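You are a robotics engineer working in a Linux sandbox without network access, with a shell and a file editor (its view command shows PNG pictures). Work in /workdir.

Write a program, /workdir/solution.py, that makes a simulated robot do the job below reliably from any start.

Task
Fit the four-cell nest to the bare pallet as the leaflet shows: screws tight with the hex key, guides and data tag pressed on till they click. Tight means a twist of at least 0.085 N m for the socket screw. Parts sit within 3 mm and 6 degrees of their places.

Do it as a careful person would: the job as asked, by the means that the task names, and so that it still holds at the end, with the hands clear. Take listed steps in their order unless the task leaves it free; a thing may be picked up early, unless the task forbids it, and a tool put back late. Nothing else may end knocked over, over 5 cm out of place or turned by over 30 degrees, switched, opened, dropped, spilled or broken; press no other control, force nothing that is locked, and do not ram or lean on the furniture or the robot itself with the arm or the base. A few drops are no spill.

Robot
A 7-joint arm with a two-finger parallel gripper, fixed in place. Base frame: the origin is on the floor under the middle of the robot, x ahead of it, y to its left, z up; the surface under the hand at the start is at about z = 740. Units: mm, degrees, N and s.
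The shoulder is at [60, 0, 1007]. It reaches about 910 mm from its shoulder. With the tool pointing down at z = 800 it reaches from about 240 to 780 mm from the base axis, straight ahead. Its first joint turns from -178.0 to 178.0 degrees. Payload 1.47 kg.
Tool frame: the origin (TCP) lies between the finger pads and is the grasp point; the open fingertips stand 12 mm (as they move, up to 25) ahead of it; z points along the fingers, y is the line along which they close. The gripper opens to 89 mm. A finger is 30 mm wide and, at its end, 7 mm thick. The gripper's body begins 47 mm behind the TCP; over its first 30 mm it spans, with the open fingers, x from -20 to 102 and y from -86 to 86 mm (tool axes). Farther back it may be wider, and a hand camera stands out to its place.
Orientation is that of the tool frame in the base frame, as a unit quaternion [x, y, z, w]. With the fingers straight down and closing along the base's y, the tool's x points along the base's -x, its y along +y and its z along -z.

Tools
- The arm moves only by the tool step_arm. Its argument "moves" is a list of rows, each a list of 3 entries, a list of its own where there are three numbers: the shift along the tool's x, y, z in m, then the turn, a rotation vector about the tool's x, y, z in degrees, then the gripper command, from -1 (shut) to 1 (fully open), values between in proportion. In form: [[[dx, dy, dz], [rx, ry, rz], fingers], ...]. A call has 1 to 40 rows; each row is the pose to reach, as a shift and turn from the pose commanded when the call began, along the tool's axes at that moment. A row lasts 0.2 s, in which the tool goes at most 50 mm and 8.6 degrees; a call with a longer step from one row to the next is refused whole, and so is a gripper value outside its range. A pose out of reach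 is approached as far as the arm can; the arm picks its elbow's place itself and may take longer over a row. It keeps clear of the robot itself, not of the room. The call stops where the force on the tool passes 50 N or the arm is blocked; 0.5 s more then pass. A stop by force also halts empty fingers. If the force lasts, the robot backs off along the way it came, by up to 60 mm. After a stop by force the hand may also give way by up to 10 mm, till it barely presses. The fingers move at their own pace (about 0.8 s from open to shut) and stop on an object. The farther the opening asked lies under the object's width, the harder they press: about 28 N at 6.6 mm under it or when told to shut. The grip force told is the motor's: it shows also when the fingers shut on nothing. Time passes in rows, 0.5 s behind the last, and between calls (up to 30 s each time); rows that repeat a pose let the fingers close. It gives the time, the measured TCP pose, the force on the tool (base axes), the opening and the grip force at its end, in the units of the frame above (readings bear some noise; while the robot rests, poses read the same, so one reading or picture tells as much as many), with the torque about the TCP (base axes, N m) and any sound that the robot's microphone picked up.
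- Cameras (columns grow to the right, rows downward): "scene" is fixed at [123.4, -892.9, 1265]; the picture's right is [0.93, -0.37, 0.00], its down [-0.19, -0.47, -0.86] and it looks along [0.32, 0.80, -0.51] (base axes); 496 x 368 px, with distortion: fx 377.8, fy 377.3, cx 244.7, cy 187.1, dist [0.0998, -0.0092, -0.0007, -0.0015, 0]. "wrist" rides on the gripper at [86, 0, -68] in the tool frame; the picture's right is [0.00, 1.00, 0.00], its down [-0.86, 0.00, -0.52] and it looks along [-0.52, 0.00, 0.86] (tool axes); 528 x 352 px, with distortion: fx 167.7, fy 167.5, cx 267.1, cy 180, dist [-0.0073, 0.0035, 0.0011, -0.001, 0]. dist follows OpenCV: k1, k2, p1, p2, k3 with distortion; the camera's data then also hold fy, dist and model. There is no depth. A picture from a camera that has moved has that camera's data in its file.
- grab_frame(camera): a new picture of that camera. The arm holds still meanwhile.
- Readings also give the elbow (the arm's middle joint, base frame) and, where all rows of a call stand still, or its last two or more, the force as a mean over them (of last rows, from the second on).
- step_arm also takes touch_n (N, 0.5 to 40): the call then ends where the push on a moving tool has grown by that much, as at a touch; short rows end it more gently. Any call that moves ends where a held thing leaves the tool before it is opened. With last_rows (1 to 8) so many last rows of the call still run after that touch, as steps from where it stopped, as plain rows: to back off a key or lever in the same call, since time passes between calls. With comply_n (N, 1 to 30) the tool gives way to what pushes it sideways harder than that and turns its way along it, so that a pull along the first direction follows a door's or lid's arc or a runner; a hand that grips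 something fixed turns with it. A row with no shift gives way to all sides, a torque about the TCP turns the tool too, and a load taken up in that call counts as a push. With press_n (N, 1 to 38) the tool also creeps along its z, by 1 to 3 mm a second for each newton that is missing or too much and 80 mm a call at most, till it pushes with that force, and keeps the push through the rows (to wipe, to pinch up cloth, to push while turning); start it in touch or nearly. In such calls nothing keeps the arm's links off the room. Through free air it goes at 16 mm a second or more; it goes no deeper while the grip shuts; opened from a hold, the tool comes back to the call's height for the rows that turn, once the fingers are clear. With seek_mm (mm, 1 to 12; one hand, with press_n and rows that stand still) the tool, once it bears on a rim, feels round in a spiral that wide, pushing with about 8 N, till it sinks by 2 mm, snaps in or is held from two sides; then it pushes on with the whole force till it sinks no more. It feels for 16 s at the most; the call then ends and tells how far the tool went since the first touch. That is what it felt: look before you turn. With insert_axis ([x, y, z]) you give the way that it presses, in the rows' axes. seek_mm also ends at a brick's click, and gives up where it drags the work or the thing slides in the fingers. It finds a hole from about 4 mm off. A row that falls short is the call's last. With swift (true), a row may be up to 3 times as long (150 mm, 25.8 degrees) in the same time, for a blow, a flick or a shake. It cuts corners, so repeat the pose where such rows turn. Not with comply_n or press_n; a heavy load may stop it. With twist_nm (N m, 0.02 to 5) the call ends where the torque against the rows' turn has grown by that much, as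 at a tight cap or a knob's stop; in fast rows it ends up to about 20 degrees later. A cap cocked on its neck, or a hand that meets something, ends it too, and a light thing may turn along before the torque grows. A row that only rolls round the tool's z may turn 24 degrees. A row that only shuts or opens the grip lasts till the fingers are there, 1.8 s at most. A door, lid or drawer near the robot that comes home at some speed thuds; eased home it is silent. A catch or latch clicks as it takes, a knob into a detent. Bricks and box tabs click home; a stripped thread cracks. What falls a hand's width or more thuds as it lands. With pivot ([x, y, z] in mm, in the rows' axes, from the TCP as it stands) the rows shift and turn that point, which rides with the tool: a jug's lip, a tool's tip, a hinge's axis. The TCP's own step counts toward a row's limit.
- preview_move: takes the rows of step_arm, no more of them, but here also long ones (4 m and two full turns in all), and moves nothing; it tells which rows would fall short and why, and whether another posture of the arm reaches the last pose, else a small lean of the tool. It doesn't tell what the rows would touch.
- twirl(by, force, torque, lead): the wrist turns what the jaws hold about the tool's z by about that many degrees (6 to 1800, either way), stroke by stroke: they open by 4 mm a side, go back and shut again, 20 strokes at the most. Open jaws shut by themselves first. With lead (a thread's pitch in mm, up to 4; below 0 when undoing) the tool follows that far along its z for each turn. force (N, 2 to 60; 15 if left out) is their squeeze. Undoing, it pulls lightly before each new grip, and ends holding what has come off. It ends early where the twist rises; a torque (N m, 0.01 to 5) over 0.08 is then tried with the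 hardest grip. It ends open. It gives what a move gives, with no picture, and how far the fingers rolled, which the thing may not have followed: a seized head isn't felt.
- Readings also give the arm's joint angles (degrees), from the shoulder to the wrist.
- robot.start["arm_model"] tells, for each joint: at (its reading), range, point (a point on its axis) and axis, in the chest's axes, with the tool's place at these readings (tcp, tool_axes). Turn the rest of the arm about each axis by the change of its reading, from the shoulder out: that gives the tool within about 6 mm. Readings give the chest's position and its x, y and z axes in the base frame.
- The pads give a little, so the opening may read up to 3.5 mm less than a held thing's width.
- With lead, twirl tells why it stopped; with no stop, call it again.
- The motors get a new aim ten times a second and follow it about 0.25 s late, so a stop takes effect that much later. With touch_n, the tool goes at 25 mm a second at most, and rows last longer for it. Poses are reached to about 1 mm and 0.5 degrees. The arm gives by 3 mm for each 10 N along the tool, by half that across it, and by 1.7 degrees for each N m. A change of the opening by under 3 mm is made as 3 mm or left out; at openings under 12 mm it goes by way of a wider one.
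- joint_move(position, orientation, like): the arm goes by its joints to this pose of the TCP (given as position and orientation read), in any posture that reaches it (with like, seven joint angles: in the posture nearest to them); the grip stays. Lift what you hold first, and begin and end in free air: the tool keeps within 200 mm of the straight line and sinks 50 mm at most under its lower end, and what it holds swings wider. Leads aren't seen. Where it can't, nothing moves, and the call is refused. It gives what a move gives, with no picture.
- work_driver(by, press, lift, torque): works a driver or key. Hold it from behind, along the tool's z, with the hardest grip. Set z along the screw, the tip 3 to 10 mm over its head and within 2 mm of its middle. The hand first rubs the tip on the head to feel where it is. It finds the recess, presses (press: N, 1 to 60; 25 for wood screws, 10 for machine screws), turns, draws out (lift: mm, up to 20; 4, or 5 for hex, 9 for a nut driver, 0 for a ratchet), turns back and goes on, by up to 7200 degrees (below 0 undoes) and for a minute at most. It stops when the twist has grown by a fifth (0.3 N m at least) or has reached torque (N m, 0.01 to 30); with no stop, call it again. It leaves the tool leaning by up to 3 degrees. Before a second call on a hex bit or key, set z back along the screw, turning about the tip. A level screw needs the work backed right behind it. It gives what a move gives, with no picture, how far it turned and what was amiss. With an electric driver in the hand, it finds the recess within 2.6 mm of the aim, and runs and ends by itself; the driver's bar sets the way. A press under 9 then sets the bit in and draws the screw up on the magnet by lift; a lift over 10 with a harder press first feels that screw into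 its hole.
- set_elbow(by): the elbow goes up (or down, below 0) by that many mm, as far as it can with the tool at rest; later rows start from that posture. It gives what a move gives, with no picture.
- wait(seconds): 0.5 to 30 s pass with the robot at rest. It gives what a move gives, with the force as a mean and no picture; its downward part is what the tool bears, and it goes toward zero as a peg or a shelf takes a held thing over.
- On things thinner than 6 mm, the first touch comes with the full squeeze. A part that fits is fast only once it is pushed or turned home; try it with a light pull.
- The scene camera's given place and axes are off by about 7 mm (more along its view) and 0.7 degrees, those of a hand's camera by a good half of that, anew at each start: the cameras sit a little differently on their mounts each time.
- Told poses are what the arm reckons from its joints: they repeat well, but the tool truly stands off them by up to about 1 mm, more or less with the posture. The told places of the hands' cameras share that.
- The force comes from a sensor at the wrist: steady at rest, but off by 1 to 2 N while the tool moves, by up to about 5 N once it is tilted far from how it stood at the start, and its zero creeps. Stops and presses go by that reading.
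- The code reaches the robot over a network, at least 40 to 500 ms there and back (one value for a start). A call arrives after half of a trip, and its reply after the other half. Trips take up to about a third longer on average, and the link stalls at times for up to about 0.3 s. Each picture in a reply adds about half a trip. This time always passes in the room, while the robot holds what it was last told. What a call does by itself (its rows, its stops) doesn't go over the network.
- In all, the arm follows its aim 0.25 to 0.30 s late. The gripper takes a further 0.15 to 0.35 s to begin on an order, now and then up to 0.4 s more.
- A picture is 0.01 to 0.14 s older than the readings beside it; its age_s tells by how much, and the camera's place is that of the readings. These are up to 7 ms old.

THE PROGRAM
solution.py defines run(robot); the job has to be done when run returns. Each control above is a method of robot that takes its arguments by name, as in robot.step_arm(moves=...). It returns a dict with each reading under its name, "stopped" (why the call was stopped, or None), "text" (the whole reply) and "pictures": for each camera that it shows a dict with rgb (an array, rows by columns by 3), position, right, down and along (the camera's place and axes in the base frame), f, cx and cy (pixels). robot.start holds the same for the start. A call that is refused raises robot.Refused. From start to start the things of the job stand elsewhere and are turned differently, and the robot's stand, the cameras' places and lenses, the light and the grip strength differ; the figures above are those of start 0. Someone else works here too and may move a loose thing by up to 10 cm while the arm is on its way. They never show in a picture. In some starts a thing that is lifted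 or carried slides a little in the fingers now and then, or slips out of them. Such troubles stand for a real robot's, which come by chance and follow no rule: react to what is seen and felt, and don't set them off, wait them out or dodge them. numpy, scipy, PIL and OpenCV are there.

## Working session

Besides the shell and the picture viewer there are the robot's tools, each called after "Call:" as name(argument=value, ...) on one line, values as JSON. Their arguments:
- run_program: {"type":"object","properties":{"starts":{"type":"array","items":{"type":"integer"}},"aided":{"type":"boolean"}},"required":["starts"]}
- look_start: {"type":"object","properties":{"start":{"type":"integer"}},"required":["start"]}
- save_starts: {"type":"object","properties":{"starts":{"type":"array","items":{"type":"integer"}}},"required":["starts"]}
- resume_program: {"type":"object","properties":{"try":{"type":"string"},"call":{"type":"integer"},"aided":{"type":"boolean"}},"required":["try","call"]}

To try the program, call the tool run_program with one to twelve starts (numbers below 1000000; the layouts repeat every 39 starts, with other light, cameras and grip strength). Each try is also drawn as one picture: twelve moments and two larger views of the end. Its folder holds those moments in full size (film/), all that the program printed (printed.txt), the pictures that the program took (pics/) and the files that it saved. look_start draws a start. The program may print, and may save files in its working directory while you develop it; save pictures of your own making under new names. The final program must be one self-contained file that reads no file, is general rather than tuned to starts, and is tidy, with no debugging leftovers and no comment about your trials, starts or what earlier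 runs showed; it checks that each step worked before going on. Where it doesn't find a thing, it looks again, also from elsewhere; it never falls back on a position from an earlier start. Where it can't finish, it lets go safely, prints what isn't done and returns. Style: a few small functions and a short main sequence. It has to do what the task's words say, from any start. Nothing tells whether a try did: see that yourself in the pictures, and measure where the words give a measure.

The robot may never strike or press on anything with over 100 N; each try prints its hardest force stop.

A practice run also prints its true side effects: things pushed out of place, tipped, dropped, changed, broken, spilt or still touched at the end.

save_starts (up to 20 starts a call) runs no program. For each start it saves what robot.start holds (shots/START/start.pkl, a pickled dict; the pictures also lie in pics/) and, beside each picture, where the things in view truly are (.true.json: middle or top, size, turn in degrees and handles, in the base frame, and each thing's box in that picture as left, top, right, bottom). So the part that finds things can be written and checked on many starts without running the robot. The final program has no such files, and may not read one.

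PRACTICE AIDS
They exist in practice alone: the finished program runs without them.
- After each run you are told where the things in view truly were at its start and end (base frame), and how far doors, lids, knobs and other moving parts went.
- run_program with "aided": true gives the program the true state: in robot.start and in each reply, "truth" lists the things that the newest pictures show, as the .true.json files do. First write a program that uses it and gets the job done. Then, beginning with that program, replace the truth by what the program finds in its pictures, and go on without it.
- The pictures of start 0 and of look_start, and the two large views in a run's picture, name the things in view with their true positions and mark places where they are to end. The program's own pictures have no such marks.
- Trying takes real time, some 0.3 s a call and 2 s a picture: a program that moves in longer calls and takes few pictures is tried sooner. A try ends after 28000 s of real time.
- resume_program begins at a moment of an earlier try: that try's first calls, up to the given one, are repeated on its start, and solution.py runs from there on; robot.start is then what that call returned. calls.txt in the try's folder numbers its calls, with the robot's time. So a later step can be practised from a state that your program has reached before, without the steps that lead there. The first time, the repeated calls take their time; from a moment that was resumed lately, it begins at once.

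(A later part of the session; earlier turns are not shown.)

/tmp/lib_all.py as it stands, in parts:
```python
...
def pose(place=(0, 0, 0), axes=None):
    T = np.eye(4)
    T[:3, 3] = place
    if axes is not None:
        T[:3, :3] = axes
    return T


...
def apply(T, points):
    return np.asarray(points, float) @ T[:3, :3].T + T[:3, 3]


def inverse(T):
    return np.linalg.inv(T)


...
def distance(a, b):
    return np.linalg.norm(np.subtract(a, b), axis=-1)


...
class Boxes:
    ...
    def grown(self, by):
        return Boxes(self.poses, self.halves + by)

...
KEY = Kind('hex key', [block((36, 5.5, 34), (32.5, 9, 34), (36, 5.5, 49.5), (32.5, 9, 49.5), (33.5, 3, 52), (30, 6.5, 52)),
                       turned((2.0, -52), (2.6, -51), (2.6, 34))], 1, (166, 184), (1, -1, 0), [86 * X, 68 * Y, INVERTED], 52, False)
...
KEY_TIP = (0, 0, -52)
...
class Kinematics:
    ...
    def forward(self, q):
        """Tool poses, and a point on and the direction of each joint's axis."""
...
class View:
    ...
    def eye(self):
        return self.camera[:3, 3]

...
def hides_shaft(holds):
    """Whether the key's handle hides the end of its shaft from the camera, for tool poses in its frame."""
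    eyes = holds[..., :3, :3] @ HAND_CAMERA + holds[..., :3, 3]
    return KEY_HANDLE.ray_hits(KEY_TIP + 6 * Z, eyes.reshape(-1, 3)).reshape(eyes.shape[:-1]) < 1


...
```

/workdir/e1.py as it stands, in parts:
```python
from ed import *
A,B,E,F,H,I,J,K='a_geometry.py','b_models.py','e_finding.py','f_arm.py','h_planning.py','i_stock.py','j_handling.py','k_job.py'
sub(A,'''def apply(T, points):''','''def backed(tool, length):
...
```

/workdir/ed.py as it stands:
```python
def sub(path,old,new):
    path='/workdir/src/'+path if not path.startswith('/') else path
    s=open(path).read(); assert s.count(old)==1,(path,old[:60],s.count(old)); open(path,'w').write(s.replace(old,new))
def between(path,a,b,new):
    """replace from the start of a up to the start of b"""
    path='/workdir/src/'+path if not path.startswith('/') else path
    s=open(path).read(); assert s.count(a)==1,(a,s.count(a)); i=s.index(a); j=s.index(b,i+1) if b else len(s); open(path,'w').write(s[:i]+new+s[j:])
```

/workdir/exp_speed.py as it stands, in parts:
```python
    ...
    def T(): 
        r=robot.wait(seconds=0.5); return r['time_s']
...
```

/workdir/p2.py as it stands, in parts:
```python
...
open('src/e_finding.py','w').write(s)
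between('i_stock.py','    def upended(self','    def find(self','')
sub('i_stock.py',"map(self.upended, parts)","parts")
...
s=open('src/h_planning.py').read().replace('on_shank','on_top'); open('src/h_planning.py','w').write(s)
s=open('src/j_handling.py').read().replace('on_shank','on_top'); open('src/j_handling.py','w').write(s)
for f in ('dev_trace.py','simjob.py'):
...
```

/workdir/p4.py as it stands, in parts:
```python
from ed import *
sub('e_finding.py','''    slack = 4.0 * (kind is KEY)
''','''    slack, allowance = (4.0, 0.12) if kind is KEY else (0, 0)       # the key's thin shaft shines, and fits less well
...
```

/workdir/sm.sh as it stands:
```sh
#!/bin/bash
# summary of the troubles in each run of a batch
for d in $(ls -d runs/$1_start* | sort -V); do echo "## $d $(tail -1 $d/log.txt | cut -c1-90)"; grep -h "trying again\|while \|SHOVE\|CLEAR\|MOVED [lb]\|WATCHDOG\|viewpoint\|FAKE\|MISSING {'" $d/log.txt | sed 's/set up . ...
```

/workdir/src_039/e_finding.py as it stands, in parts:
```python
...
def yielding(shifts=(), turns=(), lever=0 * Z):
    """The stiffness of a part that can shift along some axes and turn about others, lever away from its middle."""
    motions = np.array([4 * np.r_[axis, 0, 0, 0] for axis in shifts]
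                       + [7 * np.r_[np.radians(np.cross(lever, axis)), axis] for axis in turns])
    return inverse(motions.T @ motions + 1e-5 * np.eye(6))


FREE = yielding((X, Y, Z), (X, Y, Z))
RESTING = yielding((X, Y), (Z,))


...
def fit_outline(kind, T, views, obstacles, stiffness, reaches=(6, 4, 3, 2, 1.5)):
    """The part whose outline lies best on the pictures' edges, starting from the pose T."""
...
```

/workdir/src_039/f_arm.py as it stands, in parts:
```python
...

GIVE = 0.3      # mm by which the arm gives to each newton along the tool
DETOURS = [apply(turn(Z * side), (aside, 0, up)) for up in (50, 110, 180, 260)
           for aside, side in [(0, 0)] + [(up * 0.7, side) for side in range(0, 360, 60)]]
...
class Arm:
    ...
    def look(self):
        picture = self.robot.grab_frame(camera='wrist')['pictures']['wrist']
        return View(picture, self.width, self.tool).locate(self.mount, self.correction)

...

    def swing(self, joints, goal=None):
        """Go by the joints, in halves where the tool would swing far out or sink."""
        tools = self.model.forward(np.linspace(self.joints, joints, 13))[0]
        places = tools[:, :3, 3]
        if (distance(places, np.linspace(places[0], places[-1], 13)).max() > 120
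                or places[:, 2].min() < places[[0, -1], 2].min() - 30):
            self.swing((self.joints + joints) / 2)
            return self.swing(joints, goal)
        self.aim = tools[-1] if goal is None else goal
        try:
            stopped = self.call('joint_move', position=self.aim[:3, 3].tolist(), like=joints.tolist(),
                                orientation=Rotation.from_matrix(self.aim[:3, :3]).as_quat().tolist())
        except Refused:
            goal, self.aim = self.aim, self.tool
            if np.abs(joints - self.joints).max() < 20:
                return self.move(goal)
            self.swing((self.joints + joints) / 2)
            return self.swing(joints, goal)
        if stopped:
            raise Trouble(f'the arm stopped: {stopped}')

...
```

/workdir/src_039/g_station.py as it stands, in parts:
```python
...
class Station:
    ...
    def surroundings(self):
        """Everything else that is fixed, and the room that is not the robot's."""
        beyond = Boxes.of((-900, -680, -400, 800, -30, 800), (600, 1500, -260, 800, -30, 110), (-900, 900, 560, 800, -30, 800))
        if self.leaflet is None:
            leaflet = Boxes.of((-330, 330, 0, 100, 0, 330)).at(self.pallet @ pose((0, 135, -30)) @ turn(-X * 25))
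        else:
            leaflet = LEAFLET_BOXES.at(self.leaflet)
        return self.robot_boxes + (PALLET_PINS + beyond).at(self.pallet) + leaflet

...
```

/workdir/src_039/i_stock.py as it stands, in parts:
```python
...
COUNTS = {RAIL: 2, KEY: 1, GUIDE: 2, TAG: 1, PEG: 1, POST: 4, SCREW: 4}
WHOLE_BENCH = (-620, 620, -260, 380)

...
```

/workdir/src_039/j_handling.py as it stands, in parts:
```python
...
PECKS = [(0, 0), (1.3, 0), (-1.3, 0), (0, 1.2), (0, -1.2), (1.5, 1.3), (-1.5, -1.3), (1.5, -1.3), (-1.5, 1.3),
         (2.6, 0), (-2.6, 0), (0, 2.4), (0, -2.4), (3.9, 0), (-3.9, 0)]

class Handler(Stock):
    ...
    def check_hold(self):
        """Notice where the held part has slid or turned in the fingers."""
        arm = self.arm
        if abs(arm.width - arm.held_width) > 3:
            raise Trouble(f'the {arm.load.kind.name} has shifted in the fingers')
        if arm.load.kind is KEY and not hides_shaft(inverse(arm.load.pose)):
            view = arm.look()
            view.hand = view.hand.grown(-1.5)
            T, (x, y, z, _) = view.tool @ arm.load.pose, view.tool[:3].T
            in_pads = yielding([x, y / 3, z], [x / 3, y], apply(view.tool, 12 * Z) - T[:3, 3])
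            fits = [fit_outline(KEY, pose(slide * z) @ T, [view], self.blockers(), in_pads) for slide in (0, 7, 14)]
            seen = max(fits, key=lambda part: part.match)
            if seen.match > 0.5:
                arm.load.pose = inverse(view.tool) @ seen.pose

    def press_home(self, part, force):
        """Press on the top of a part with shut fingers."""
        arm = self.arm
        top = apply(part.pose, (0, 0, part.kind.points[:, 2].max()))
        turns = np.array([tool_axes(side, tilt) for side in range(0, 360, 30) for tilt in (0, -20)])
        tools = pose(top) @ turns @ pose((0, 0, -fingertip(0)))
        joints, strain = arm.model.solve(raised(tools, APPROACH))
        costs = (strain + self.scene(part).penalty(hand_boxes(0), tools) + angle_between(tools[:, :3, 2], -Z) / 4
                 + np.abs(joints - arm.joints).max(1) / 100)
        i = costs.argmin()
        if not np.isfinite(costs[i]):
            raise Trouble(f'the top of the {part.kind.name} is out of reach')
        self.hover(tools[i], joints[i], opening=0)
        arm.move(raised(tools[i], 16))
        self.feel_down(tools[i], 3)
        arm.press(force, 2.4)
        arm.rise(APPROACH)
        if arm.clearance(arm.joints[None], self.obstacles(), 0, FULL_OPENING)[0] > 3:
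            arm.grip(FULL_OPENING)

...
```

```bash
cd /workdir && sed -n 345,385p runs/039_start45/log.txt | cut -c1-260; ls runs/039_start45 | grep -v view | head -50; sed -n 858,868p runs/039_start45/calls.txt | cut -c1-400; cat src/c_kinematics.py
```

```text
[825 1586s]     hold stop post true-est [ 0.3  -0.15 -0.06] tilt 0 0.2 yaw -43.0 -90.0 ('in tool', array([ 0.2, -0.3,  0.1]))
[825 1586s]     inhand fit 158 [-0.4  0.3  0.1] [-0.8  0.7 -0.3] 0.83 tilt 0
[828 1590s]     felt -1.6
[829 1591s]     pressed (5, 0.6) {} [ 0.1 -0.1 -4.1] [ 0.3 -0.2  0.2]
[829 1591s]     way in True
[831 1594s]     pressed (8,) {} [ 0.1  0.4 -1.1] [-1.9 -3.8  9.1]
[834 1597s]     near 159 [0.  0.1 0. ] m0.85
[834 1597s]     DONE stop post true-est [ 0.42  0.03 -0.04] tilt 0 0.0 yaw -43.0 -45.0 
[834 1597s] === advance coding peg [180. -40.   7.]
[839 1606s] take coding peg [ 384. -206.  -11.] m0.85 cost 0.6 w 20 35 tilts 0 0 to [180. -40.   7.] view 162
[843 1612s]     near 162 [-0.   0.3  0. ] m0.85
[845 1616s]     felt None
[847 1619s]    width 19.6
[849 1621s]     hold coding peg true-est [-0.07  0.76 -0.72] tilt 0 0.1 yaw -120.0 -44.9 ('in tool', array([-0.6, -0.5,  0.7]))
[849 1621s]     inhand fit 163 [-0.1  0.2 -0. ] [ 1.  -0.5  0.2] 0.81 tilt 0
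[852 1625s]     felt None
[854 1628s]     pressed (8,) {} [0.2 0.2 0. ] [-1.  -2.1  8. ]
[857 1632s]     near 164 [-0.1  0.6  0. ] m0.83
[857 1632s]     DONE coding peg true-est [ 0.39  0.97 -0.04] tilt 0 0.0 yaw -120.0 -45.0 
[857 1632s] === advance data tag [-180.    0.    8.]
[864 1644s]      step_arm {} [-10.2, 393.9, 833.5] F [0.0, -0.5, 0.7] w 27.6 ["stopped in row 2: the arm was blocked (arm near the robot's body)"]
[864 1644s] another viewpoint is needed: the arm stopped: stopped in row 2: the arm was blocked (arm near the robot's body); the commanded pose is now the measured one
[866 1646s] take data tag [-202. -186.  -22.] m0.77 cost 0.6 w 32 47 tilts 0 0 to [-180.    0.    8.] view 167
[870 1652s]     near 167 [0.1 0.3 0. ] m0.77
[872 1656s]     felt None
[874 1658s]    width 31.6
[876 1660s]     hold data tag true-est [ 0.86 -0.28 -0.23] tilt 0 0.3 yaw -61.0 15.0 ('in tool', array([0.8, 0.5, 0.2]))
[876 1660s]     inhand fit 168 [0.8 0.3 0.1] [ 0.5  0.7 -0.1] 0.81 tilt 0
[879 1664s]     felt -1.1
[880 1666s]     pressed (5, 0.6) {} [-0.1  0.  -3.1] [ 0.2 -0.5  0.7]
[880 1666s]     way in True
[882 1669s]     pressed (8,) {} [-0.1  0.1 -0.1] [-1.1 -4.3  8.1]
[889 1678s]     felt 1.6
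[890 1681s]      step_arm {'press_n': 35} [252.6, 514.8, 810.5] F [-6.1, -16.4, 34.2] w 0.0 ['heard: snap']
[890 1681s]     pressed (35, 2.4) {} [ 0.1  0.6 -1.5] [ -6.1 -16.4  34.2]
[893 1684s]     near 169 [-0.2  0.1  0. ] m0.76
[893 1684s]     DONE data tag true-est [-0.32  0.14 -0.04] tilt 0 0.0 yaw -61.0 -45.0 
[893 1684s] === advance hex key [390.  30.  26.]
[894 1684s]     near 170 [0. 0. 0.] m0.00
[900 1694s]     near 171 [ 1.3  0.2 -0. ] m0.84
[900 1694s]     DONE hex key true-est [ 1.35  0.9  -0.04] tilt 2 0.0 yaw -135.0 45.0 
calls.txt
film
film.png
hold016.pkl
hold021.pkl
hold026.pkl
hold031.pkl
hold044.pkl
hold056.pkl
hold130.pkl
hold138.pkl
hold143.pkl
hold148.pkl
hold153.pkl
hold158.pkl
hold163.pkl
hold168.pkl
log.txt
pics
printed.txt
solution.py
state.pkl
state103.pkl
state127.pkl
state182.pkl
state246.pkl
state373.pkl
state434.pkl
state478.pkl
state53.pkl
state550.pkl
state594.pkl
state604.pkl
state686.pkl
state740.pkl
state761.pkl
state78.pkl
state785.pkl
state810.pkl
state834.pkl
state857.pkl
state893.pkl
state900.pkl
858 1633.9 s joint_move
859 1636.7 s joint_move
860 1638.5 s joint_move
861 1638.6 s grab_frame
862 1641.2 s joint_move
863 1642.4 s joint_move
864 1644.0 s step_arm
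865 1645.5 s step_arm
866 1645.6 s grab_frame
867 1649.3 s joint_move
868 1650.3 s joint_move
# ---------------------------------------------------------------- kinematics

MOST_BEND = 166.0       # of the elbow, before the arm comes too near to itself
MOST_STRETCH = 644.0    # from the shoulder to the wrist


class Kinematics:
    """The arm's model, for many postures at once."""

    def __init__(self, start):
        model = start['arm_model']
        chest = pose(start['chest position'], np.array(start['chest axes']).T)
        self.zero = np.array(model['at'])
        self.limits = np.array(model['range']) + [4, -4]
        self.limits[3, 1] = MOST_BEND
        self.points = apply(chest, model['point'])
        self.axes = unit(np.array(model['axis']) @ chest[:3, :3].T)
        self.tool = chest @ pose(model['tcp'], Rotation.from_matrix(np.array(model['tool_axes']).T).as_matrix())
        self.shoulder = self.points[1]

    def forward(self, q):
        """Tool poses, and a point on and the direction of each joint's axis."""
        T = np.tile(np.eye(4), (len(q), 1, 1))
        points, axes = [], []
        for i, (point, axis) in enumerate(zip(self.points, self.axes)):
            points.append(T[:, :3, :3] @ point + T[:, :3, 3])
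            axes.append(T[:, :3, :3] @ axis)
            K = np.cross(np.eye(3), axis)
            angle = np.radians(q[:, i] - self.zero[i])[:, None, None]
            step = np.tile(np.eye(4), (len(q), 1, 1))
            step[:, :3, :3] += np.sin(angle) * K + (1 - np.cos(angle)) * (K @ K)
            step[:, :3, 3] = point - step[:, :3, :3] @ point
            T = T @ step
        return T @ self.tool, np.stack(points, 1), np.stack(axes, 1)

    def solve(self, goals, seeds=None):
        """Elbow-up postures for the goals, and their strain; it is infinite where out of reach."""
        goals = np.reshape(goals, (-1, 4, 4))
        if seeds is None:
            bearing = heading(goals[:, :3, 3] - 200 * goals[:, :3, 2] - self.shoulder)
            seeds = np.tile([0.0, 10, 0, 110, 0, 60, 0], (len(goals), 1))
            seeds[:, 0], seeds[:, 6] = bearing, wrapped(bearing - heading(goals[:, :3, 1]) - 90)
        q = np.array(np.broadcast_to(seeds, (len(goals), 7)))
        for step in range(24):
            tool, points, axes = self.forward(q)
            spin = Rotation.from_matrix(goals[:, :3, :3] @ tool[:, :3, :3].transpose(0, 2, 1)).as_rotvec()
            error = np.hstack([goals[:, :3, 3] - tool[:, :3, 3], 250 * spin])
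            J = np.concatenate([np.cross(axes, tool[:, None, :3, 3] - points), 250 * axes], 2).transpose(0, 2, 1)
            wish = -np.radians(q) * [0, 0, 0.3, 0, 0.05, 0, 0] * (step < 16)
            missing = error - np.einsum('nij,nj->ni', J, wish)
            damped = J @ J.transpose(0, 2, 1) + 100 * np.eye(6)
            change = wish + np.einsum('nij,ni->nj', J, np.linalg.solve(damped, missing[..., None])[..., 0])
            q += np.degrees(change / np.maximum(1, np.abs(change).max(1, keepdims=True) / 0.4))
            q[:, :6] = np.clip(q[:, :6], *self.limits[:6].T)
        q[:, 6] = wrapped(q[:, 6])
        room = np.minimum(q - self.limits[:, 0], self.limits[:, 1] - q).min(1)
        stretch = distance(points[:, 5], self.shoulder)
        strain = np.maximum(0, 1 - room / 20) + np.maximum(0, (stretch - 590) / 40) + np.maximum(0, 1 - np.abs(q[:, 5]) / 15)
        return q, np.where((np.linalg.norm(error, axis=1) < 1) & (room >= 0) & (stretch < MOST_STRETCH), strain, np.inf)

    def wrist_boxes(self, q):
        """Cubes round the wrist and the forearm."""
        points = self.forward(q)[1]
        poses = np.tile(np.eye(4), (len(q), 2, 1, 1))
        poses[:, 0, :3, 3] = points[:, 5]
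        poses[:, 1, :3, 3] = 0.65 * points[:, 5] + 0.35 * points[:, 3]
        return Boxes(poses, np.full((2, 3), 55.0))
```

```bash
cd /workdir && cat > e42.py <<'EOF'
from ed import *
between('f_arm.py','    def swing(self, joints, goal=None):','        self.aim = tools[-1] if goal is None else goal','''    def swing(self, joints, goal=None):
        """Go by the joints; in legs where the tool would swing far out or sink, or has to go gently with a load."""
        tools = self.model.forward(np.linspace(self.joints, joints, 13))[0]
        places = tools[:, :3, 3]
        legs = 1 if self.load is None else int(distance(places[1:], places[:-1]).sum() / CARRYING_LEG) + 1
        if (distance(places, np.linspace(places[0], places[-1], 13)).max() > 120
                or places[:, 2].min() < places[[0, -1], 2].min() - 30):
            legs = max(legs, 2)
        if legs > 1:
            self.swing(self.joints + (joints - self.joints) / legs)
            return self.swing(joints, goal)
''')
sub('f_arm.py','DETOURS = [','CARRYING_LEG = 70.0     # mm; the arm gathers little speed on so short a way\nDETOURS = [')
sub('f_arm.py','GIVE = 0.3      # mm','GIVE = 0.3              # mm')
sub('g_station.py','(600, 1500, -260, 800, -30, 110)','(655, 1500, -260, 800, -30, 110)')
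sub('i_stock.py','WHOLE_BENCH = (-620, 620, -260, 380)','WHOLE_BENCH = (-620, 650, -260, 380)')
sub('e_finding.py','RESTING = yielding((X, Y), (Z,))','RESTING = yielding((X, Y), (Z,))\nFIXED = 1e9 * np.eye(6)')
between('j_handling.py','        if arm.load.kind is KEY and not hides_shaft','    def press_home','''        if arm.load.kind is KEY and not hides_shaft(inverse(arm.load.pose)):
            self.measure_held_key()

    def measure_held_key(self):
        """A key that is held aslant is hard to measure: it counts as unmoved while the picture agrees with that."""
        arm, blockers = self.arm, self.blockers()
        view = arm.look()
        view.hand = view.hand.grown(-1.5)
        T, (x, y, z, _) = view.tool @ arm.load.pose, view.tool[:3].T
        if abs(apply(arm.load.pose, KEY_TIP)[0]) > 40 and fit_outline(KEY, T, [view], blockers, FIXED, (1.5,)).match > 0.37:
            return
        in_pads = yielding([x, y / 3, z], [x / 3, y], apply(view.tool, 12 * Z) - T[:3, 3])
        fits = [fit_outline(KEY, pose(slide * z) @ T, [view], blockers, in_pads) for slide in (0, 7, 14)]
        seen = max(fits, key=lambda part: part.match)
        if seen.match > 0.5:
            arm.load.pose = inverse(view.tool) @ seen.pose

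''')
sub('j_handling.py','(3.9, 0), (-3.9, 0)]','(3.9, 0), (-3.9, 0), (5.2, 0), (-5.2, 0)]')
EOF
python3 e42.py && ./build.sh dev_trace.py exp_full.py && grep -n "600" src/*.py
```

```text
2336 solution.py
src/g_station.py:23:        self.robot_boxes = Boxes.of((x - 70, x + 70, y - 70, y + 70, 600, 1080))
src/i_stock.py:45:        unknown = self.supports() + self.surroundings() + Boxes.of((230, 600, -200, 200, -30, 85)).at(self.pallet)
```

```bash
cd /workdir && cp -r src src_042
```

```text
(no output)
```

Call:
run_program(starts=[86,78,93,98,102,104,108,112,101,113,115,116], aided=true)

```text
start 86: the program ran to its end; ended at 1431 s after 784 calls; force stops 0; side effects: none; picture: runs/042_start86/film.png
truly, at the start (base frame, mm): nest rail middle [203.0, 573.0, 751.0], turned 47.0 degrees; stop post middle [793.0, 354.0, 756.0], turned 45.0 degrees; stop post middle [475.0, 128.0, 756.0], turned 88.0 degrees; nest rail middle [122.0, 663.0, 751.0], turned -150.0 degrees; stop post middle [720.0, 52.0, 760.0], turned 35.0 degrees; stop post middle [380.0, 201.0, 756.0], turned -8.0 degrees; coding peg middle [448.0, 158.0, 759.0], turned -42.0 degrees; side guide middle [332.0, 250.0, 749.0], turned 158.0 degrees; socket screw middle [520.0, 94.0, 744.0], turned -178.0 degrees; socket screw middle [771.0, 62.0, 744.0], turned -89.0 degrees; side guide middle [571.0, 24.0, 749.0], turned -140.0 degrees; socket screw middle [614.0, 438.0, 744.0], turned 16.0 degrees; socket screw middle [695.0, 89.0, 748.0], turned -54.0 degrees; data tag middle [256.0, 317.0, 748.0], turned 100.0 degrees; bare pallet middle [450.0, 387.0, 761.0], turned -45.0 degrees
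truly, at the end (base frame, mm): nest rail middle [419.0, 355.0, 781.0], turned -45.0 degrees; stop post middle [368.0, 405.0, 796.0], turned 103.0 degrees; stop post middle [433.0, 469.0, 796.0], turned 85.0 degrees; nest rail middle [482.0, 418.0, 781.0], turned 135.0 degrees; stop post middle [532.0, 368.0, 796.0], turned 35.0 degrees; stop post middle [470.0, 305.0, 796.0], turned 20.0 degrees; coding peg middle [549.0, 231.0, 777.0], turned -60.0 degrees; side guide middle [389.0, 326.0, 790.0], turned 135.0 degrees; socket screw middle [559.0, 342.0, 781.0], turned 15.0 degrees; side guide middle [512.0, 448.0, 790.0], turned -45.0 degrees; data tag middle [323.0, 514.0, 778.0], turned 142.0 degrees; hex key middle [748.0, 132.0, 796.0], turned 45.0 degrees; bare pallet middle [451.0, 387.0, 761.0], turned -45.0 degrees; prismatic cell middle [983.0, -89.0, 793.0], turned -45.0 degrees; bridge busbar middle [899.0, -182.0, 750.0], turned -49.0 degrees

start 78: the program ran to its end; ended at 2178 s after 1053 calls; force stops 0; side effects: none; picture: runs/042_start78/film.png
truly, at the start (base frame, mm): nest rail middle [519.0, 174.0, 751.0], turned 4.0 degrees; stop post middle [311.0, -234.0, 756.0], turned 119.0 degrees; stop post middle [311.0, -291.0, 756.0], turned -89.0 degrees; nest rail middle [511.0, 317.0, 751.0], turned -4.0 degrees; stop post middle [657.0, -139.0, 756.0], turned 44.0 degrees; stop post middle [457.0, -456.0, 760.0], turned -85.0 degrees; coding peg middle [340.0, -381.0, 759.0], turned -109.0 degrees; side guide middle [317.0, 158.0, 749.0], turned -61.0 degrees; socket screw middle [729.0, -316.0, 744.0], turned 1.0 degrees; socket screw middle [492.0, -517.0, 748.0], turned -168.0 degrees; side guide middle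 [310.0, -96.0, 749.0], turned 179.0 degrees; socket screw middle [314.0, -510.0, 744.0], turned -126.0 degrees; socket screw middle [312.0, -329.0, 744.0], turned 171.0 degrees; data tag middle [321.0, 8.0, 748.0], turned 53.0 degrees; bare pallet middle [492.0, -95.0, 761.0], turned -90.0 degrees; leaflet middle [797.0, -40.0, 873.0], turned -93.0 degrees
truly, at the end (base frame, mm): nest rail middle [447.0, -95.0, 781.0], turned -90.0 degrees; stop post middle [448.0, -166.0, 796.0], turned 123.0 degrees; stop post middle [537.0, -23.0, 796.0], turned -89.0 degrees; nest rail middle [537.0, -95.0, 781.0], turned -89.0 degrees; stop post middle [537.0, -165.0, 796.0], turned 44.0 degrees; stop post middle [447.0, -24.0, 796.0], turned -87.0 degrees; coding peg middle [452.0, -275.0, 777.0], turned -95.0 degrees; side guide middle [406.0, -95.0, 790.0], turned -90.0 degrees; socket screw middle [447.0, -203.0, 781.0], turned 90.0 degrees; side guide middle [579.0, -95.0, 790.0], turned -90.0 degrees; socket screw middle [537.0, -203.0, 781.0], turned 66.0 degrees; data tag middle [492.0, 85.0, 778.0], turned 102.0 degrees; hex key middle [521.0, -486.0, 796.0], turned -1.0 degrees; prismatic cell middle [532.0, -808.0, 793.0], turned -90.0 degrees; bridge busbar middle [407.0, -815.0, 750.0], turned -94.0 degrees; prismatic cell middle [532.0, -866.0, 793.0], turned -90.0 degrees

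start 93: the program ran to its end; ended at 1523 s after 851 calls; force stops 0; side effects: none; picture: runs/042_start93/film.png
truly, at the start (base frame, mm): nest rail middle [170.0, 719.0, 751.0], turned 47.0 degrees; stop post middle [642.0, 389.0, 756.0], turned 87.0 degrees; stop post middle [673.0, 364.0, 756.0], turned -156.0 degrees; nest rail middle [74.0, 753.0, 751.0], turned 47.0 degrees; stop post middle [387.0, 147.0, 756.0], turned -139.0 degrees; stop post middle [415.0, 197.0, 756.0], turned -153.0 degrees; coding peg middle [454.0, 180.0, 759.0], turned -94.0 degrees; side guide middle [65.0, 536.0, 749.0], turned -37.0 degrees; socket screw middle [563.0, 199.0, 748.0], turned -150.0 degrees; socket screw middle [514.0, 323.0, 744.0], turned -158.0 degrees; side guide middle [322.0, 238.0, 749.0], turned 151.0 degrees; socket screw middle [672.0, 118.0, 744.0], turned -117.0 degrees; socket screw middle [594.0, 101.0, 744.0], turned -27.0 degrees; data tag middle [191.0, 388.0, 748.0], turned -136.0 degrees; bare pallet middle [344.0, 493.0, 761.0], turned -45.0 degrees
truly, at the end (base frame, mm): nest rail middle [377.0, 525.0, 781.0], turned -45.0 degrees; stop post middle [262.0, 511.0, 796.0], turned 149.0 degrees; stop post middle [363.0, 411.0, 796.0], turned -142.0 degrees; nest rail middle [312.0, 461.0, 781.0], turned -45.0 degrees; stop post middle [326.0, 575.0, 796.0], turned -38.0 degrees; stop post middle [427.0, 475.0, 796.0], turned -169.0 degrees; coding peg middle [444.0, 338.0, 777.0], turned -90.0 degrees; side guide middle [406.0, 554.0, 790.0], turned 135.0 degrees; side guide middle [283.0, 432.0, 790.0], turned 135.0 degrees; data tag middle [217.0, 620.0, 778.0], turned -170.0 degrees; hex key middle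 [641.0, 238.0, 796.0], turned 45.0 degrees; bare pallet middle [344.0, 493.0, 761.0], turned -45.0 degrees; leaflet middle [629.0, 617.0, 873.0], turned -50.0 degrees

start 98: the program ran to its end; ended at 1471 s after 754 calls; force stops 0; side effects: none; picture: runs/042_start98/film.png
truly, at the start (base frame, mm): nest rail middle [528.0, 357.0, 751.0], turned 8.0 degrees; stop post middle [692.0, -213.0, 756.0], turned 0.0 degrees; stop post middle [297.0, -211.0, 756.0], turned -99.0 degrees; nest rail middle [446.0, 479.0, 751.0], turned -160.0 degrees; stop post middle [288.0, -174.0, 756.0], turned -59.0 degrees; stop post middle [563.0, -411.0, 756.0], turned -156.0 degrees; coding peg middle [438.0, -401.0, 750.0], turned -162.0 degrees; side guide middle [315.0, 39.0, 749.0], turned 161.0 degrees; socket screw middle [376.0, -442.0, 744.0], turned -68.0 degrees; socket screw middle [450.0, -350.0, 748.0], turned 36.0 degrees; side guide middle [312.0, -61.0, 749.0], turned -110.0 degrees; socket screw middle [371.0, -363.0, 746.0], turned -174.0 degrees; socket screw middle [399.0, -197.0, 744.0], turned -112.0 degrees; data tag middle [319.0, 178.0, 748.0], turned -103.0 degrees; bare pallet middle [492.0, 55.0, 761.0], turned -90.0 degrees; leaflet middle [818.0, 95.0, 873.0], turned -92.0 degrees
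truly, at the end (base frame, mm): nest rail middle [447.0, 56.0, 781.0], turned -90.0 degrees; stop post middle [537.0, 126.0, 796.0], turned -13.0 degrees; stop post middle [447.0, -16.0, 796.0], turned -99.0 degrees; nest rail middle [537.0, 55.0, 781.0], turned 90.0 degrees; stop post middle [447.0, 127.0, 796.0], turned -60.0 degrees; stop post middle [537.0, -15.0, 796.0], turned -149.0 degrees; coding peg middle [452.0, -125.0, 777.0], turned -3.0 degrees; side guide middle [406.0, 55.0, 790.0], turned -90.0 degrees; side guide middle [579.0, 55.0, 790.0], turned -90.0 degrees; socket screw middle [447.0, -53.0, 781.0], turned 47.0 degrees; data tag middle [492.0, 235.0, 778.0], turned -146.0 degrees; hex key middle [523.0, -334.0, 796.0], turned 0.0 degrees; bare pallet middle [492.0, 55.0, 761.0], turned -90.0 degrees; leaflet middle [818.0, 95.0, 873.0], turned -92.0 degrees; prismatic cell middle [532.0, -658.0, 793.0], turned -90.0 degrees

start 102: the program ran to its end; ended at 1559 s after 866 calls; force stops 1, the hardest at 50 N; side effects: none; picture: runs/042_start102/film.png
truly, at the start (base frame, mm): nest rail middle [133.0, 694.0, 751.0], turned 50.0 degrees; stop post middle [220.0, 404.0, 756.0], turned -79.0 degrees; stop post middle [531.0, 525.0, 756.0], turned -90.0 degrees; nest rail middle [0.0, 728.0, 751.0], turned 40.0 degrees; stop post middle [603.0, 367.0, 748.0], turned -39.0 degrees; stop post middle [548.0, 158.0, 760.0], turned -169.0 degrees; coding peg middle [646.0, 393.0, 759.0], turned 140.0 degrees; side guide middle [482.0, 130.0, 749.0], turned -16.0 degrees; socket screw middle [462.0, 250.0, 746.0], turned 77.0 degrees; socket screw middle [304.0, 247.0, 744.0], turned -176.0 degrees; side guide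 middle [148.0, 443.0, 749.0], turned 36.0 degrees; socket screw middle [188.0, 357.0, 744.0], turned -110.0 degrees; socket screw middle [691.0, 221.0, 746.0], turned -41.0 degrees; data tag middle [32.0, 569.0, 748.0], turned 160.0 degrees; bare pallet middle [344.0, 493.0, 761.0], turned -45.0 degrees
truly, at the end (base frame, mm): nest rail middle [377.0, 525.0, 781.0], turned -45.0 degrees; stop post middle [426.0, 475.0, 796.0], turned -63.0 degrees; stop post middle [363.0, 411.0, 796.0], turned -116.0 degrees; nest rail middle [313.0, 461.0, 781.0], turned -45.0 degrees; stop post middle [263.0, 511.0, 796.0], turned 10.0 degrees; stop post middle [326.0, 575.0, 796.0], turned -133.0 degrees; coding peg middle [444.0, 337.0, 777.0], turned 178.0 degrees; side guide middle [406.0, 554.0, 790.0], turned 135.0 degrees; socket screw middle [389.0, 385.0, 781.0], turned 144.0 degrees; side guide middle [283.0, 432.0, 790.0], turned 135.0 degrees; socket screw middle [453.0, 448.0, 781.0], turned 86.0 degrees; data tag middle [217.0, 620.0, 778.0], turned 123.0 degrees; hex key middle [642.0, 239.0, 796.0], turned 45.0 degrees; prismatic cell middle [877.0, 17.0, 793.0], turned -45.0 degrees; bridge busbar middle [793.0, -76.0, 750.0], turned -49.0 degrees; prismatic cell middle [918.0, -24.0, 793.0], turned -45.0 degrees

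start 104: the program ran to its end; ended at 1510 s after 772 calls; force stops 1, the hardest at 50 N; side effects: none; picture: runs/042_start104/film.png
truly, at the start (base frame, mm): nest rail middle [450.0, 499.0, 751.0], turned 179.0 degrees; stop post middle [314.0, -185.0, 756.0], turned -116.0 degrees; stop post middle [611.0, -258.0, 756.0], turned -137.0 degrees; nest rail middle [414.0, 382.0, 751.0], turned 177.0 degrees; stop post middle [665.0, -136.0, 756.0], turned -6.0 degrees; stop post middle [354.0, -239.0, 756.0], turned 146.0 degrees; coding peg middle [303.0, -265.0, 759.0], turned 120.0 degrees; side guide middle [331.0, 118.0, 749.0], turned 99.0 degrees; socket screw middle [347.0, -320.0, 744.0], turned 121.0 degrees; socket screw middle [438.0, -212.0, 748.0], turned -7.0 degrees; side guide middle [258.0, 50.0, 749.0], turned 79.0 degrees; socket screw middle [560.0, -363.0, 748.0], turned 7.0 degrees; data tag middle [293.0, 275.0, 748.0], turned 130.0 degrees; bare pallet middle [492.0, 55.0, 761.0], turned -90.0 degrees
truly, at the end (base frame, mm): nest rail middle [537.0, 55.0, 781.0], turned 90.0 degrees; stop post middle [447.0, 126.0, 796.0], turned -117.0 degrees; stop post middle [538.0, -16.0, 796.0], turned -140.0 degrees; nest rail middle [447.0, 55.0, 781.0], turned 90.0 degrees; stop post middle [537.0, 127.0, 796.0], turned 53.0 degrees; stop post middle [447.0, -16.0, 796.0], turned 164.0 degrees; coding peg middle [452.0, -125.0, 777.0], turned 119.0 degrees; side guide middle [406.0, 55.0, 790.0], turned -90.0 degrees; socket screw middle [447.0, -53.0, 781.0], turned 168.0 degrees; side guide middle [579.0, 55.0, 790.0], turned 90.0 degrees; data tag middle [492.0, 235.0, 778.0], turned 84.0 degrees;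 hex key middle [523.0, -336.0, 796.0], turned 0.0 degrees; leaflet middle [815.0, -36.0, 873.0], turned -94.0 degrees; bare pallet middle [492.0, 55.0, 761.0], turned -90.0 degrees; prismatic cell middle [532.0, -658.0, 793.0], turned -90.0 degrees

start 108: the program ran to its end; ended at 1724 s after 816 calls; force stops 0; side effects: none; picture: runs/042_start108/film.png
truly, at the start (base frame, mm): nest rail middle [489.0, 232.0, 751.0], turned -7.0 degrees; stop post middle [432.0, -558.0, 756.0], turned -11.0 degrees; stop post middle [254.0, -385.0, 756.0], turned -149.0 degrees; nest rail middle [472.0, 310.0, 751.0], turned -176.0 degrees; stop post middle [256.0, -217.0, 756.0], turned 87.0 degrees; stop post middle [606.0, -29.0, 756.0], turned -69.0 degrees; coding peg middle [334.0, -440.0, 763.0], turned 109.0 degrees; side guide middle [255.0, -100.0, 749.0], turned 78.0 degrees; socket screw middle [337.0, -302.0, 746.0], turned 66.0 degrees; socket screw middle [254.0, 25.0, 744.0], turned 139.0 degrees; side guide middle [256.0, -318.0, 749.0], turned -82.0 degrees; socket screw middle [530.0, -424.0, 746.0], turned 38.0 degrees; socket screw middle [529.0, -297.0, 744.0], turned 101.0 degrees; data tag middle [261.0, 185.0, 748.0], turned 54.0 degrees
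truly, at the end (base frame, mm): nest rail middle [487.0, -45.0, 781.0], turned -90.0 degrees; stop post middle [398.0, -116.0, 796.0], turned 87.0 degrees; stop post middle [488.0, 26.0, 796.0], turned -140.0 degrees; nest rail middle [397.0, -45.0, 781.0], turned 90.0 degrees; stop post middle [397.0, 26.0, 796.0], turned 96.0 degrees; stop post middle [488.0, -116.0, 796.0], turned -104.0 degrees; coding peg middle [403.0, -225.0, 777.0], turned 121.0 degrees; side guide middle [356.0, -45.0, 790.0], turned -90.0 degrees; side guide middle [529.0, -45.0, 790.0], turned -90.0 degrees; data tag middle [442.0, 135.0, 778.0], turned 70.0 degrees; hex key middle [471.0, -434.0, 796.0], turned 0.0 degrees; bare pallet middle [442.0, -45.0, 761.0], turned -90.0 degrees; leaflet middle [763.0, -68.0, 873.0], turned -87.0 degrees

start 112: the program ran to its end; ended at 1752 s after 915 calls; force stops 0; side effects: none; picture: runs/042_start112/film.png
truly, at the start (base frame, mm): nest rail middle [299.0, 573.0, 751.0], turned 45.0 degrees; stop post middle [871.0, 250.0, 756.0], turned 1.0 degrees; stop post middle [366.0, 192.0, 756.0], turned 40.0 degrees; nest rail middle [236.0, 650.0, 751.0], turned 43.0 degrees; stop post middle [769.0, -11.0, 748.0], turned 47.0 degrees; stop post middle [724.0, -1.0, 760.0], turned 55.0 degrees; coding peg middle [584.0, 15.0, 759.0], turned -81.0 degrees; side guide middle [335.0, 244.0, 749.0], turned 79.0 degrees; side guide middle [468.0, 89.0, 749.0], turned -40.0 degrees; socket screw middle [785.0, 212.0, 744.0], turned -123.0 degrees; socket screw middle [432.0, 147.0, 744.0], turned -57.0 degrees; data tag middle [296.0, 316.0, 748.0], turned -38.0 degrees; bare pallet middle [486.0, 351.0, 761.0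], turned -45.0 degrees
truly, at the end (base frame, mm): nest rail middle [518.0, 383.0, 781.0], turned -45.0 degrees; stop post middle [504.0, 269.0, 796.0], turned -13.0 degrees; nest rail middle [454.0, 319.0, 781.0], turned -45.0 degrees; stop post middle [404.0, 369.0, 796.0], turned -101.0 degrees; stop post middle [569.0, 333.0, 796.0], turned 57.0 degrees; coding peg middle [585.0, 196.0, 777.0], turned -43.0 degrees; side guide middle [425.0, 290.0, 790.0], turned 135.0 degrees; side guide middle [547.0, 413.0, 790.0], turned 135.0 degrees; data tag middle [359.0, 479.0, 778.0], turned 6.0 degrees; hex key middle [783.0, 97.0, 796.0], turned 45.0 degrees; bare pallet middle [486.0, 351.0, 761.0], turned -45.0 degrees; leaflet middle [714.0, 548.0, 873.0], turned -34.0 degrees; prismatic cell middle [1018.0, -124.0, 793.0], turned -45.0 degrees

start 101: the program ran to its end; ended at 1508 s after 796 calls; force stops 0; side effects: none; picture: runs/042_start101/film.png
truly, at the start (base frame, mm): nest rail middle [277.0, 599.0, 751.0], turned 43.0 degrees; stop post middle [658.0, -31.0, 756.0], turned 165.0 degrees; stop post middle [802.0, 277.0, 756.0], turned 144.0 degrees; nest rail middle [189.0, 630.0, 751.0], turned -137.0 degrees; stop post middle [755.0, 303.0, 756.0], turned 141.0 degrees; stop post middle [693.0, 85.0, 760.0], turned 124.0 degrees; coding peg middle [511.0, 105.0, 759.0], turned -139.0 degrees; side guide middle [315.0, 245.0, 749.0], turned -59.0 degrees; socket screw middle [472.0, 136.0, 744.0], turned -126.0 degrees; socket screw middle [513.0, 55.0, 744.0], turned 164.0 degrees; side guide middle [390.0, 157.0, 749.0], turned -41.0 degrees; socket screw middle [455.0, 90.0, 744.0], turned -112.0 degrees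; socket screw middle [561.0, 12.0, 744.0], turned -170.0 degrees; data tag middle [192.0, 391.0, 748.0], turned -65.0 degrees; bare pallet middle [450.0, 387.0, 761.0], turned -45.0 degrees
truly, at the end (base frame, mm): nest rail middle [419.0, 355.0, 781.0], turned -45.0 degrees; stop post middle [533.0, 369.0, 796.0], turned 177.0 degrees; stop post middle [369.0, 405.0, 796.0], turned 144.0 degrees; nest rail middle [483.0, 419.0, 781.0], turned 135.0 degrees; stop post middle [468.0, 305.0, 796.0], turned -178.0 degrees; stop post middle [433.0, 469.0, 796.0], turned -148.0 degrees; coding peg middle [549.0, 231.0, 777.0], turned -146.0 degrees; side guide middle [389.0, 326.0, 790.0], turned 135.0 degrees; side guide middle [512.0, 448.0, 790.0], turned 135.0 degrees; socket screw middle [559.0, 342.0, 781.0], turned 94.0 degrees; data tag middle [323.0, 514.0, 778.0], turned -111.0 degrees; hex key middle [746.0, 132.0, 796.0], turned 45.0 degrees; bare pallet middle [451.0, 387.0, 761.0], turned -45.0 degrees; prismatic cell middle [983.0, -89.0, 793.0], turned -45.0 degrees; bridge busbar middle [899.0, -182.0, 750.0], turned -49.0 degrees

start 113: the program ran to its end; ended at 1371 s after 742 calls; force stops 0; side effects: none; picture: runs/042_start113/film.png
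truly, at the start (base frame, mm): nest rail middle [519.0, 336.0, 751.0], turned 167.0 degrees; stop post middle [726.0, -206.0, 756.0], turned 172.0 degrees; stop post middle [335.0, -325.0, 756.0], turned -60.0 degrees; nest rail middle [553.0, 476.0, 751.0], turned 145.0 degrees; stop post middle [745.0, -315.0, 756.0], turned 19.0 degrees; stop post middle [550.0, -372.0, 760.0], turned -59.0 degrees; coding peg middle [355.0, -246.0, 759.0], turned -118.0 degrees; side guide middle [299.0, 9.0, 749.0], turned 108.0 degrees; socket screw middle [537.0, -203.0, 746.0], turned -149.0 degrees; socket screw middle [301.0, -170.0, 744.0], turned -137.0 degrees; side guide middle [290.0, -239.0, 749.0], turned -56.0 degrees; socket screw middle [465.0, -202.0, 746.0], turned 135.0 degrees; socket screw middle [664.0, -2.0, 744.0], turned -16.0 degrees; data tag middle [288.0, -108.0, 748.0], turned -149.0 degrees; bare pallet middle [492.0, 55.0, 761.0], turned -90.0 degrees; leaflet middle [806.0, 69.0, 873.0], turned -97.0 degrees
truly, at the end (base frame, mm): nest rail middle [537.0, 55.0, 781.0], turned 90.0 degrees; stop post middle [447.0, -16.0, 796.0], turned -114.0 degrees; stop post middle [537.0, 127.0, 796.0], turned 69.0 degrees; nest rail middle [447.0, 55.0, 781.0], turned 90.0 degrees; stop post middle [447.0, 126.0, 796.0], turned 117.0 degrees; stop post middle [537.0, -15.0, 796.0], turned -44.0 degrees; coding peg middle [452.0, -125.0, 777.0], turned -106.0 degrees; side guide middle [406.0, 55.0, 790.0], turned 90.0 degrees; socket screw middle [447.0, -53.0, 781.0], turned 20.0 degrees; side guide middle [579.0, 55.0, 790.0], turned -90.0 degrees; data tag middle [492.0, 235.0, 778.0], turned -158.0 degrees; hex key middle [523.0, -334.0, 796.0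], turned 0.0 degrees; bare pallet middle [492.0, 55.0, 761.0], turned -90.0 degrees; leaflet middle [806.0, 69.0, 873.0], turned -97.0 degrees; prismatic cell middle [532.0, -658.0, 793.0], turned -90.0 degrees

start 115: the program ran to its end; ended at 1593 s after 773 calls; force stops 0; side effects: none; picture: runs/042_start115/film.png
truly, at the start (base frame, mm): nest rail middle [452.0, 526.0, 751.0], turned 0.0 degrees; stop post middle [327.0, 196.0, 756.0], turned 157.0 degrees; stop post middle [598.0, -126.0, 756.0], turned 154.0 degrees; nest rail middle [463.0, 646.0, 751.0], turned 35.0 degrees; stop post middle [660.0, 36.0, 756.0], turned -141.0 degrees; stop post middle [624.0, -211.0, 756.0], turned -94.0 degrees; coding peg middle [278.0, 197.0, 759.0], turned 111.0 degrees; side guide middle [308.0, -66.0, 749.0], turned 86.0 degrees; side guide middle [320.0, 49.0, 749.0], turned -60.0 degrees; socket screw middle [491.0, -11.0, 748.0], turned -6.0 degrees; data tag middle [301.0, 424.0, 748.0], turned -148.0 degrees; bare pallet middle [492.0, 255.0, 761.0], turned -90.0 degrees; hex key middle [522.0, -135.0, 796.0], turned 0.0 degrees
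truly, at the end (base frame, mm): nest rail middle [537.0, 255.0, 781.0], turned -90.0 degrees; stop post middle [447.0, 326.0, 796.0], turned 124.0 degrees; stop post middle [537.0, 326.0, 796.0], turned 178.0 degrees; nest rail middle [447.0, 255.0, 781.0], turned -90.0 degrees; stop post middle [538.0, 184.0, 796.0], turned -144.0 degrees; stop post middle [448.0, 184.0, 796.0], turned -8.0 degrees; coding peg middle [452.0, 75.0, 777.0], turned 123.0 degrees; side guide middle [579.0, 255.0, 790.0], turned 90.0 degrees; side guide middle [406.0, 255.0, 790.0], turned 90.0 degrees; data tag middle [492.0, 435.0, 778.0], turned -129.0 degrees; hex key middle [523.0, -135.0, 796.0], turned 0.0 degrees; prismatic cell middle [532.0, -458.0, 793.0], turned -90.0 degrees; bridge busbar middle [407.0, -465.0, 750.0], turned -94.0 degrees; prismatic cell middle [532.0, -516.0, 793.0], turned -90.0 degrees; prismatic cell middle [532.0, -574.0, 793.0], turned -90.0 degrees; bridge busbar middle [407.0, -550.0, 750.0], turned -91.0 degrees

start 116: the program ran to its end; ended at 1451 s after 751 calls; force stops 0; side effects: none; picture: runs/042_start116/film.png
truly, at the start (base frame, mm): nest rail middle [502.0, 323.0, 751.0], turned 2.0 degrees; stop post middle [598.0, -198.0, 756.0], turned -136.0 degrees; stop post middle [334.0, -36.0, 756.0], turned 9.0 degrees; nest rail middle [490.0, 417.0, 751.0], turned -5.0 degrees; stop post middle [722.0, -225.0, 756.0], turned 162.0 degrees; stop post middle [418.0, -200.0, 748.0], turned 174.0 degrees; coding peg middle [593.0, -440.0, 759.0], turned 96.0 degrees; side guide middle [312.0, 258.0, 749.0], turned -113.0 degrees; socket screw middle [402.0, -424.0, 744.0], turned -106.0 degrees; side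 guide middle [302.0, -175.0, 749.0], turned 9.0 degrees; socket screw middle [334.0, -355.0, 744.0], turned -128.0 degrees; socket screw middle [464.0, -315.0, 748.0], turned 96.0 degrees; data tag middle [307.0, 29.0, 748.0], turned -45.0 degrees; hex key middle [522.0, -335.0, 796.0], turned 0.0 degrees; bridge busbar middle [407.0, -665.0, 750.0], turned -94.0 degrees
truly, at the end (base frame, mm): nest rail middle [447.0, 55.0, 781.0], turned -90.0 degrees; stop post middle [538.0, -16.0, 796.0], turned -121.0 degrees; stop post middle [447.0, -16.0, 796.0], turned 43.0 degrees; nest rail middle [537.0, 55.0, 781.0], turned -90.0 degrees; stop post middle [537.0, 126.0, 796.0], turned -122.0 degrees; stop post middle [447.0, 126.0, 796.0], turned -57.0 degrees; coding peg middle [452.0, -125.0, 777.0], turned 169.0 degrees; side guide middle [579.0, 55.0, 790.0], turned -90.0 degrees; socket screw middle [447.0, -53.0, 781.0], turned 135.0 degrees; side guide middle [406.0, 55.0, 790.0], turned -90.0 degrees; data tag middle [492.0, 235.0, 778.0], turned 26.0 degrees; hex key middle [523.0, -335.0, 796.0], turned 0.0 degrees; bare pallet middle [492.0, 55.0, 761.0], turned -90.0 degrees; prismatic cell middle [532.0, -658.0, 793.0], turned -90.0 degrees
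```

```bash
cd /workdir && ./sm.sh 042 12
```

```text
## runs/042_start78 [1052 2175s] the nest is fitted
  [214 429s] CLEAR hex key [390.  30.  26.]
  [362 772s] the key has shifted in the fingers
      x4
  [822 1760s] the side guide does not go in
## runs/042_start86 [783 1430s] the nest is fitted
## runs/042_start93 [850 1522s] the nest is fitted
  [181 282s] SHOVE screw [362. -53. -22.] [11. 37.  0.] True 0 -40
  [195 338s] SHOVE screw [372. -20. -22.] [-6. 14.  0.] False 50 26
  [209 384s] SHOVE screw [372. -14. -22.] [-10.  11.   0.] False 0 -25
  [224 422s] SHOVE screw [367. -11. -22.] [ 10. -25.   0.] False 50 -56
## runs/042_start98 [753 1469s] the nest is fitted
  [167 298s] SHOVE screw [252. -93. -26.] [  0. -63.   0.] False 0 0
  [210 416s] the screw seems to have moved
## runs/042_start101 [795 1506s] the nest is fitted
  [566 1137s] the side guide seems to have moved
## runs/042_start102 [865 1556s] the nest is fitted
  [156 262s] SHOVE screw [255. -89. -23.] [  0. -75.   0.] False 0 0
  [163 294s] the arm stopped: stopped in row 13: the force on the tool passed its limit at 50 N (the readings ar
  [351 681s] the key has shifted in the fingers
      x3
  [619 1181s] it slipped out of the fingers
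## runs/042_start104 [771 1507s] the nest is fitted
  [167 299s] SHOVE screw [267. -53. -22.] [-11. -86.   0.] True 0 0
  [173 334s] the arm stopped: stopped in row 5: the force on the tool passed its limit at 50 N (the readings are
## runs/042_start108 [815 1721s] the nest is fitted
  [202 390s] CLEAR hex key [390.  30.  26.]
  [246 499s] the screw is not properly between the fingers
## runs/042_start112 [914 1750s] the nest is fitted
  [133 247s] the screw seems to have moved
  [201 376s] the screw is not properly between the fingers
  [378 714s] the key has shifted in the fingers
## runs/042_start113 [741 1369s] the nest is fitted
## runs/042_start115 [772 1589s] the nest is fitted
  [185 356s] SHOVE screw [266.  -1. -22.] [  0. 123.   0.] False 0 0
## runs/042_start116 [750 1449s] the nest is fitted
```

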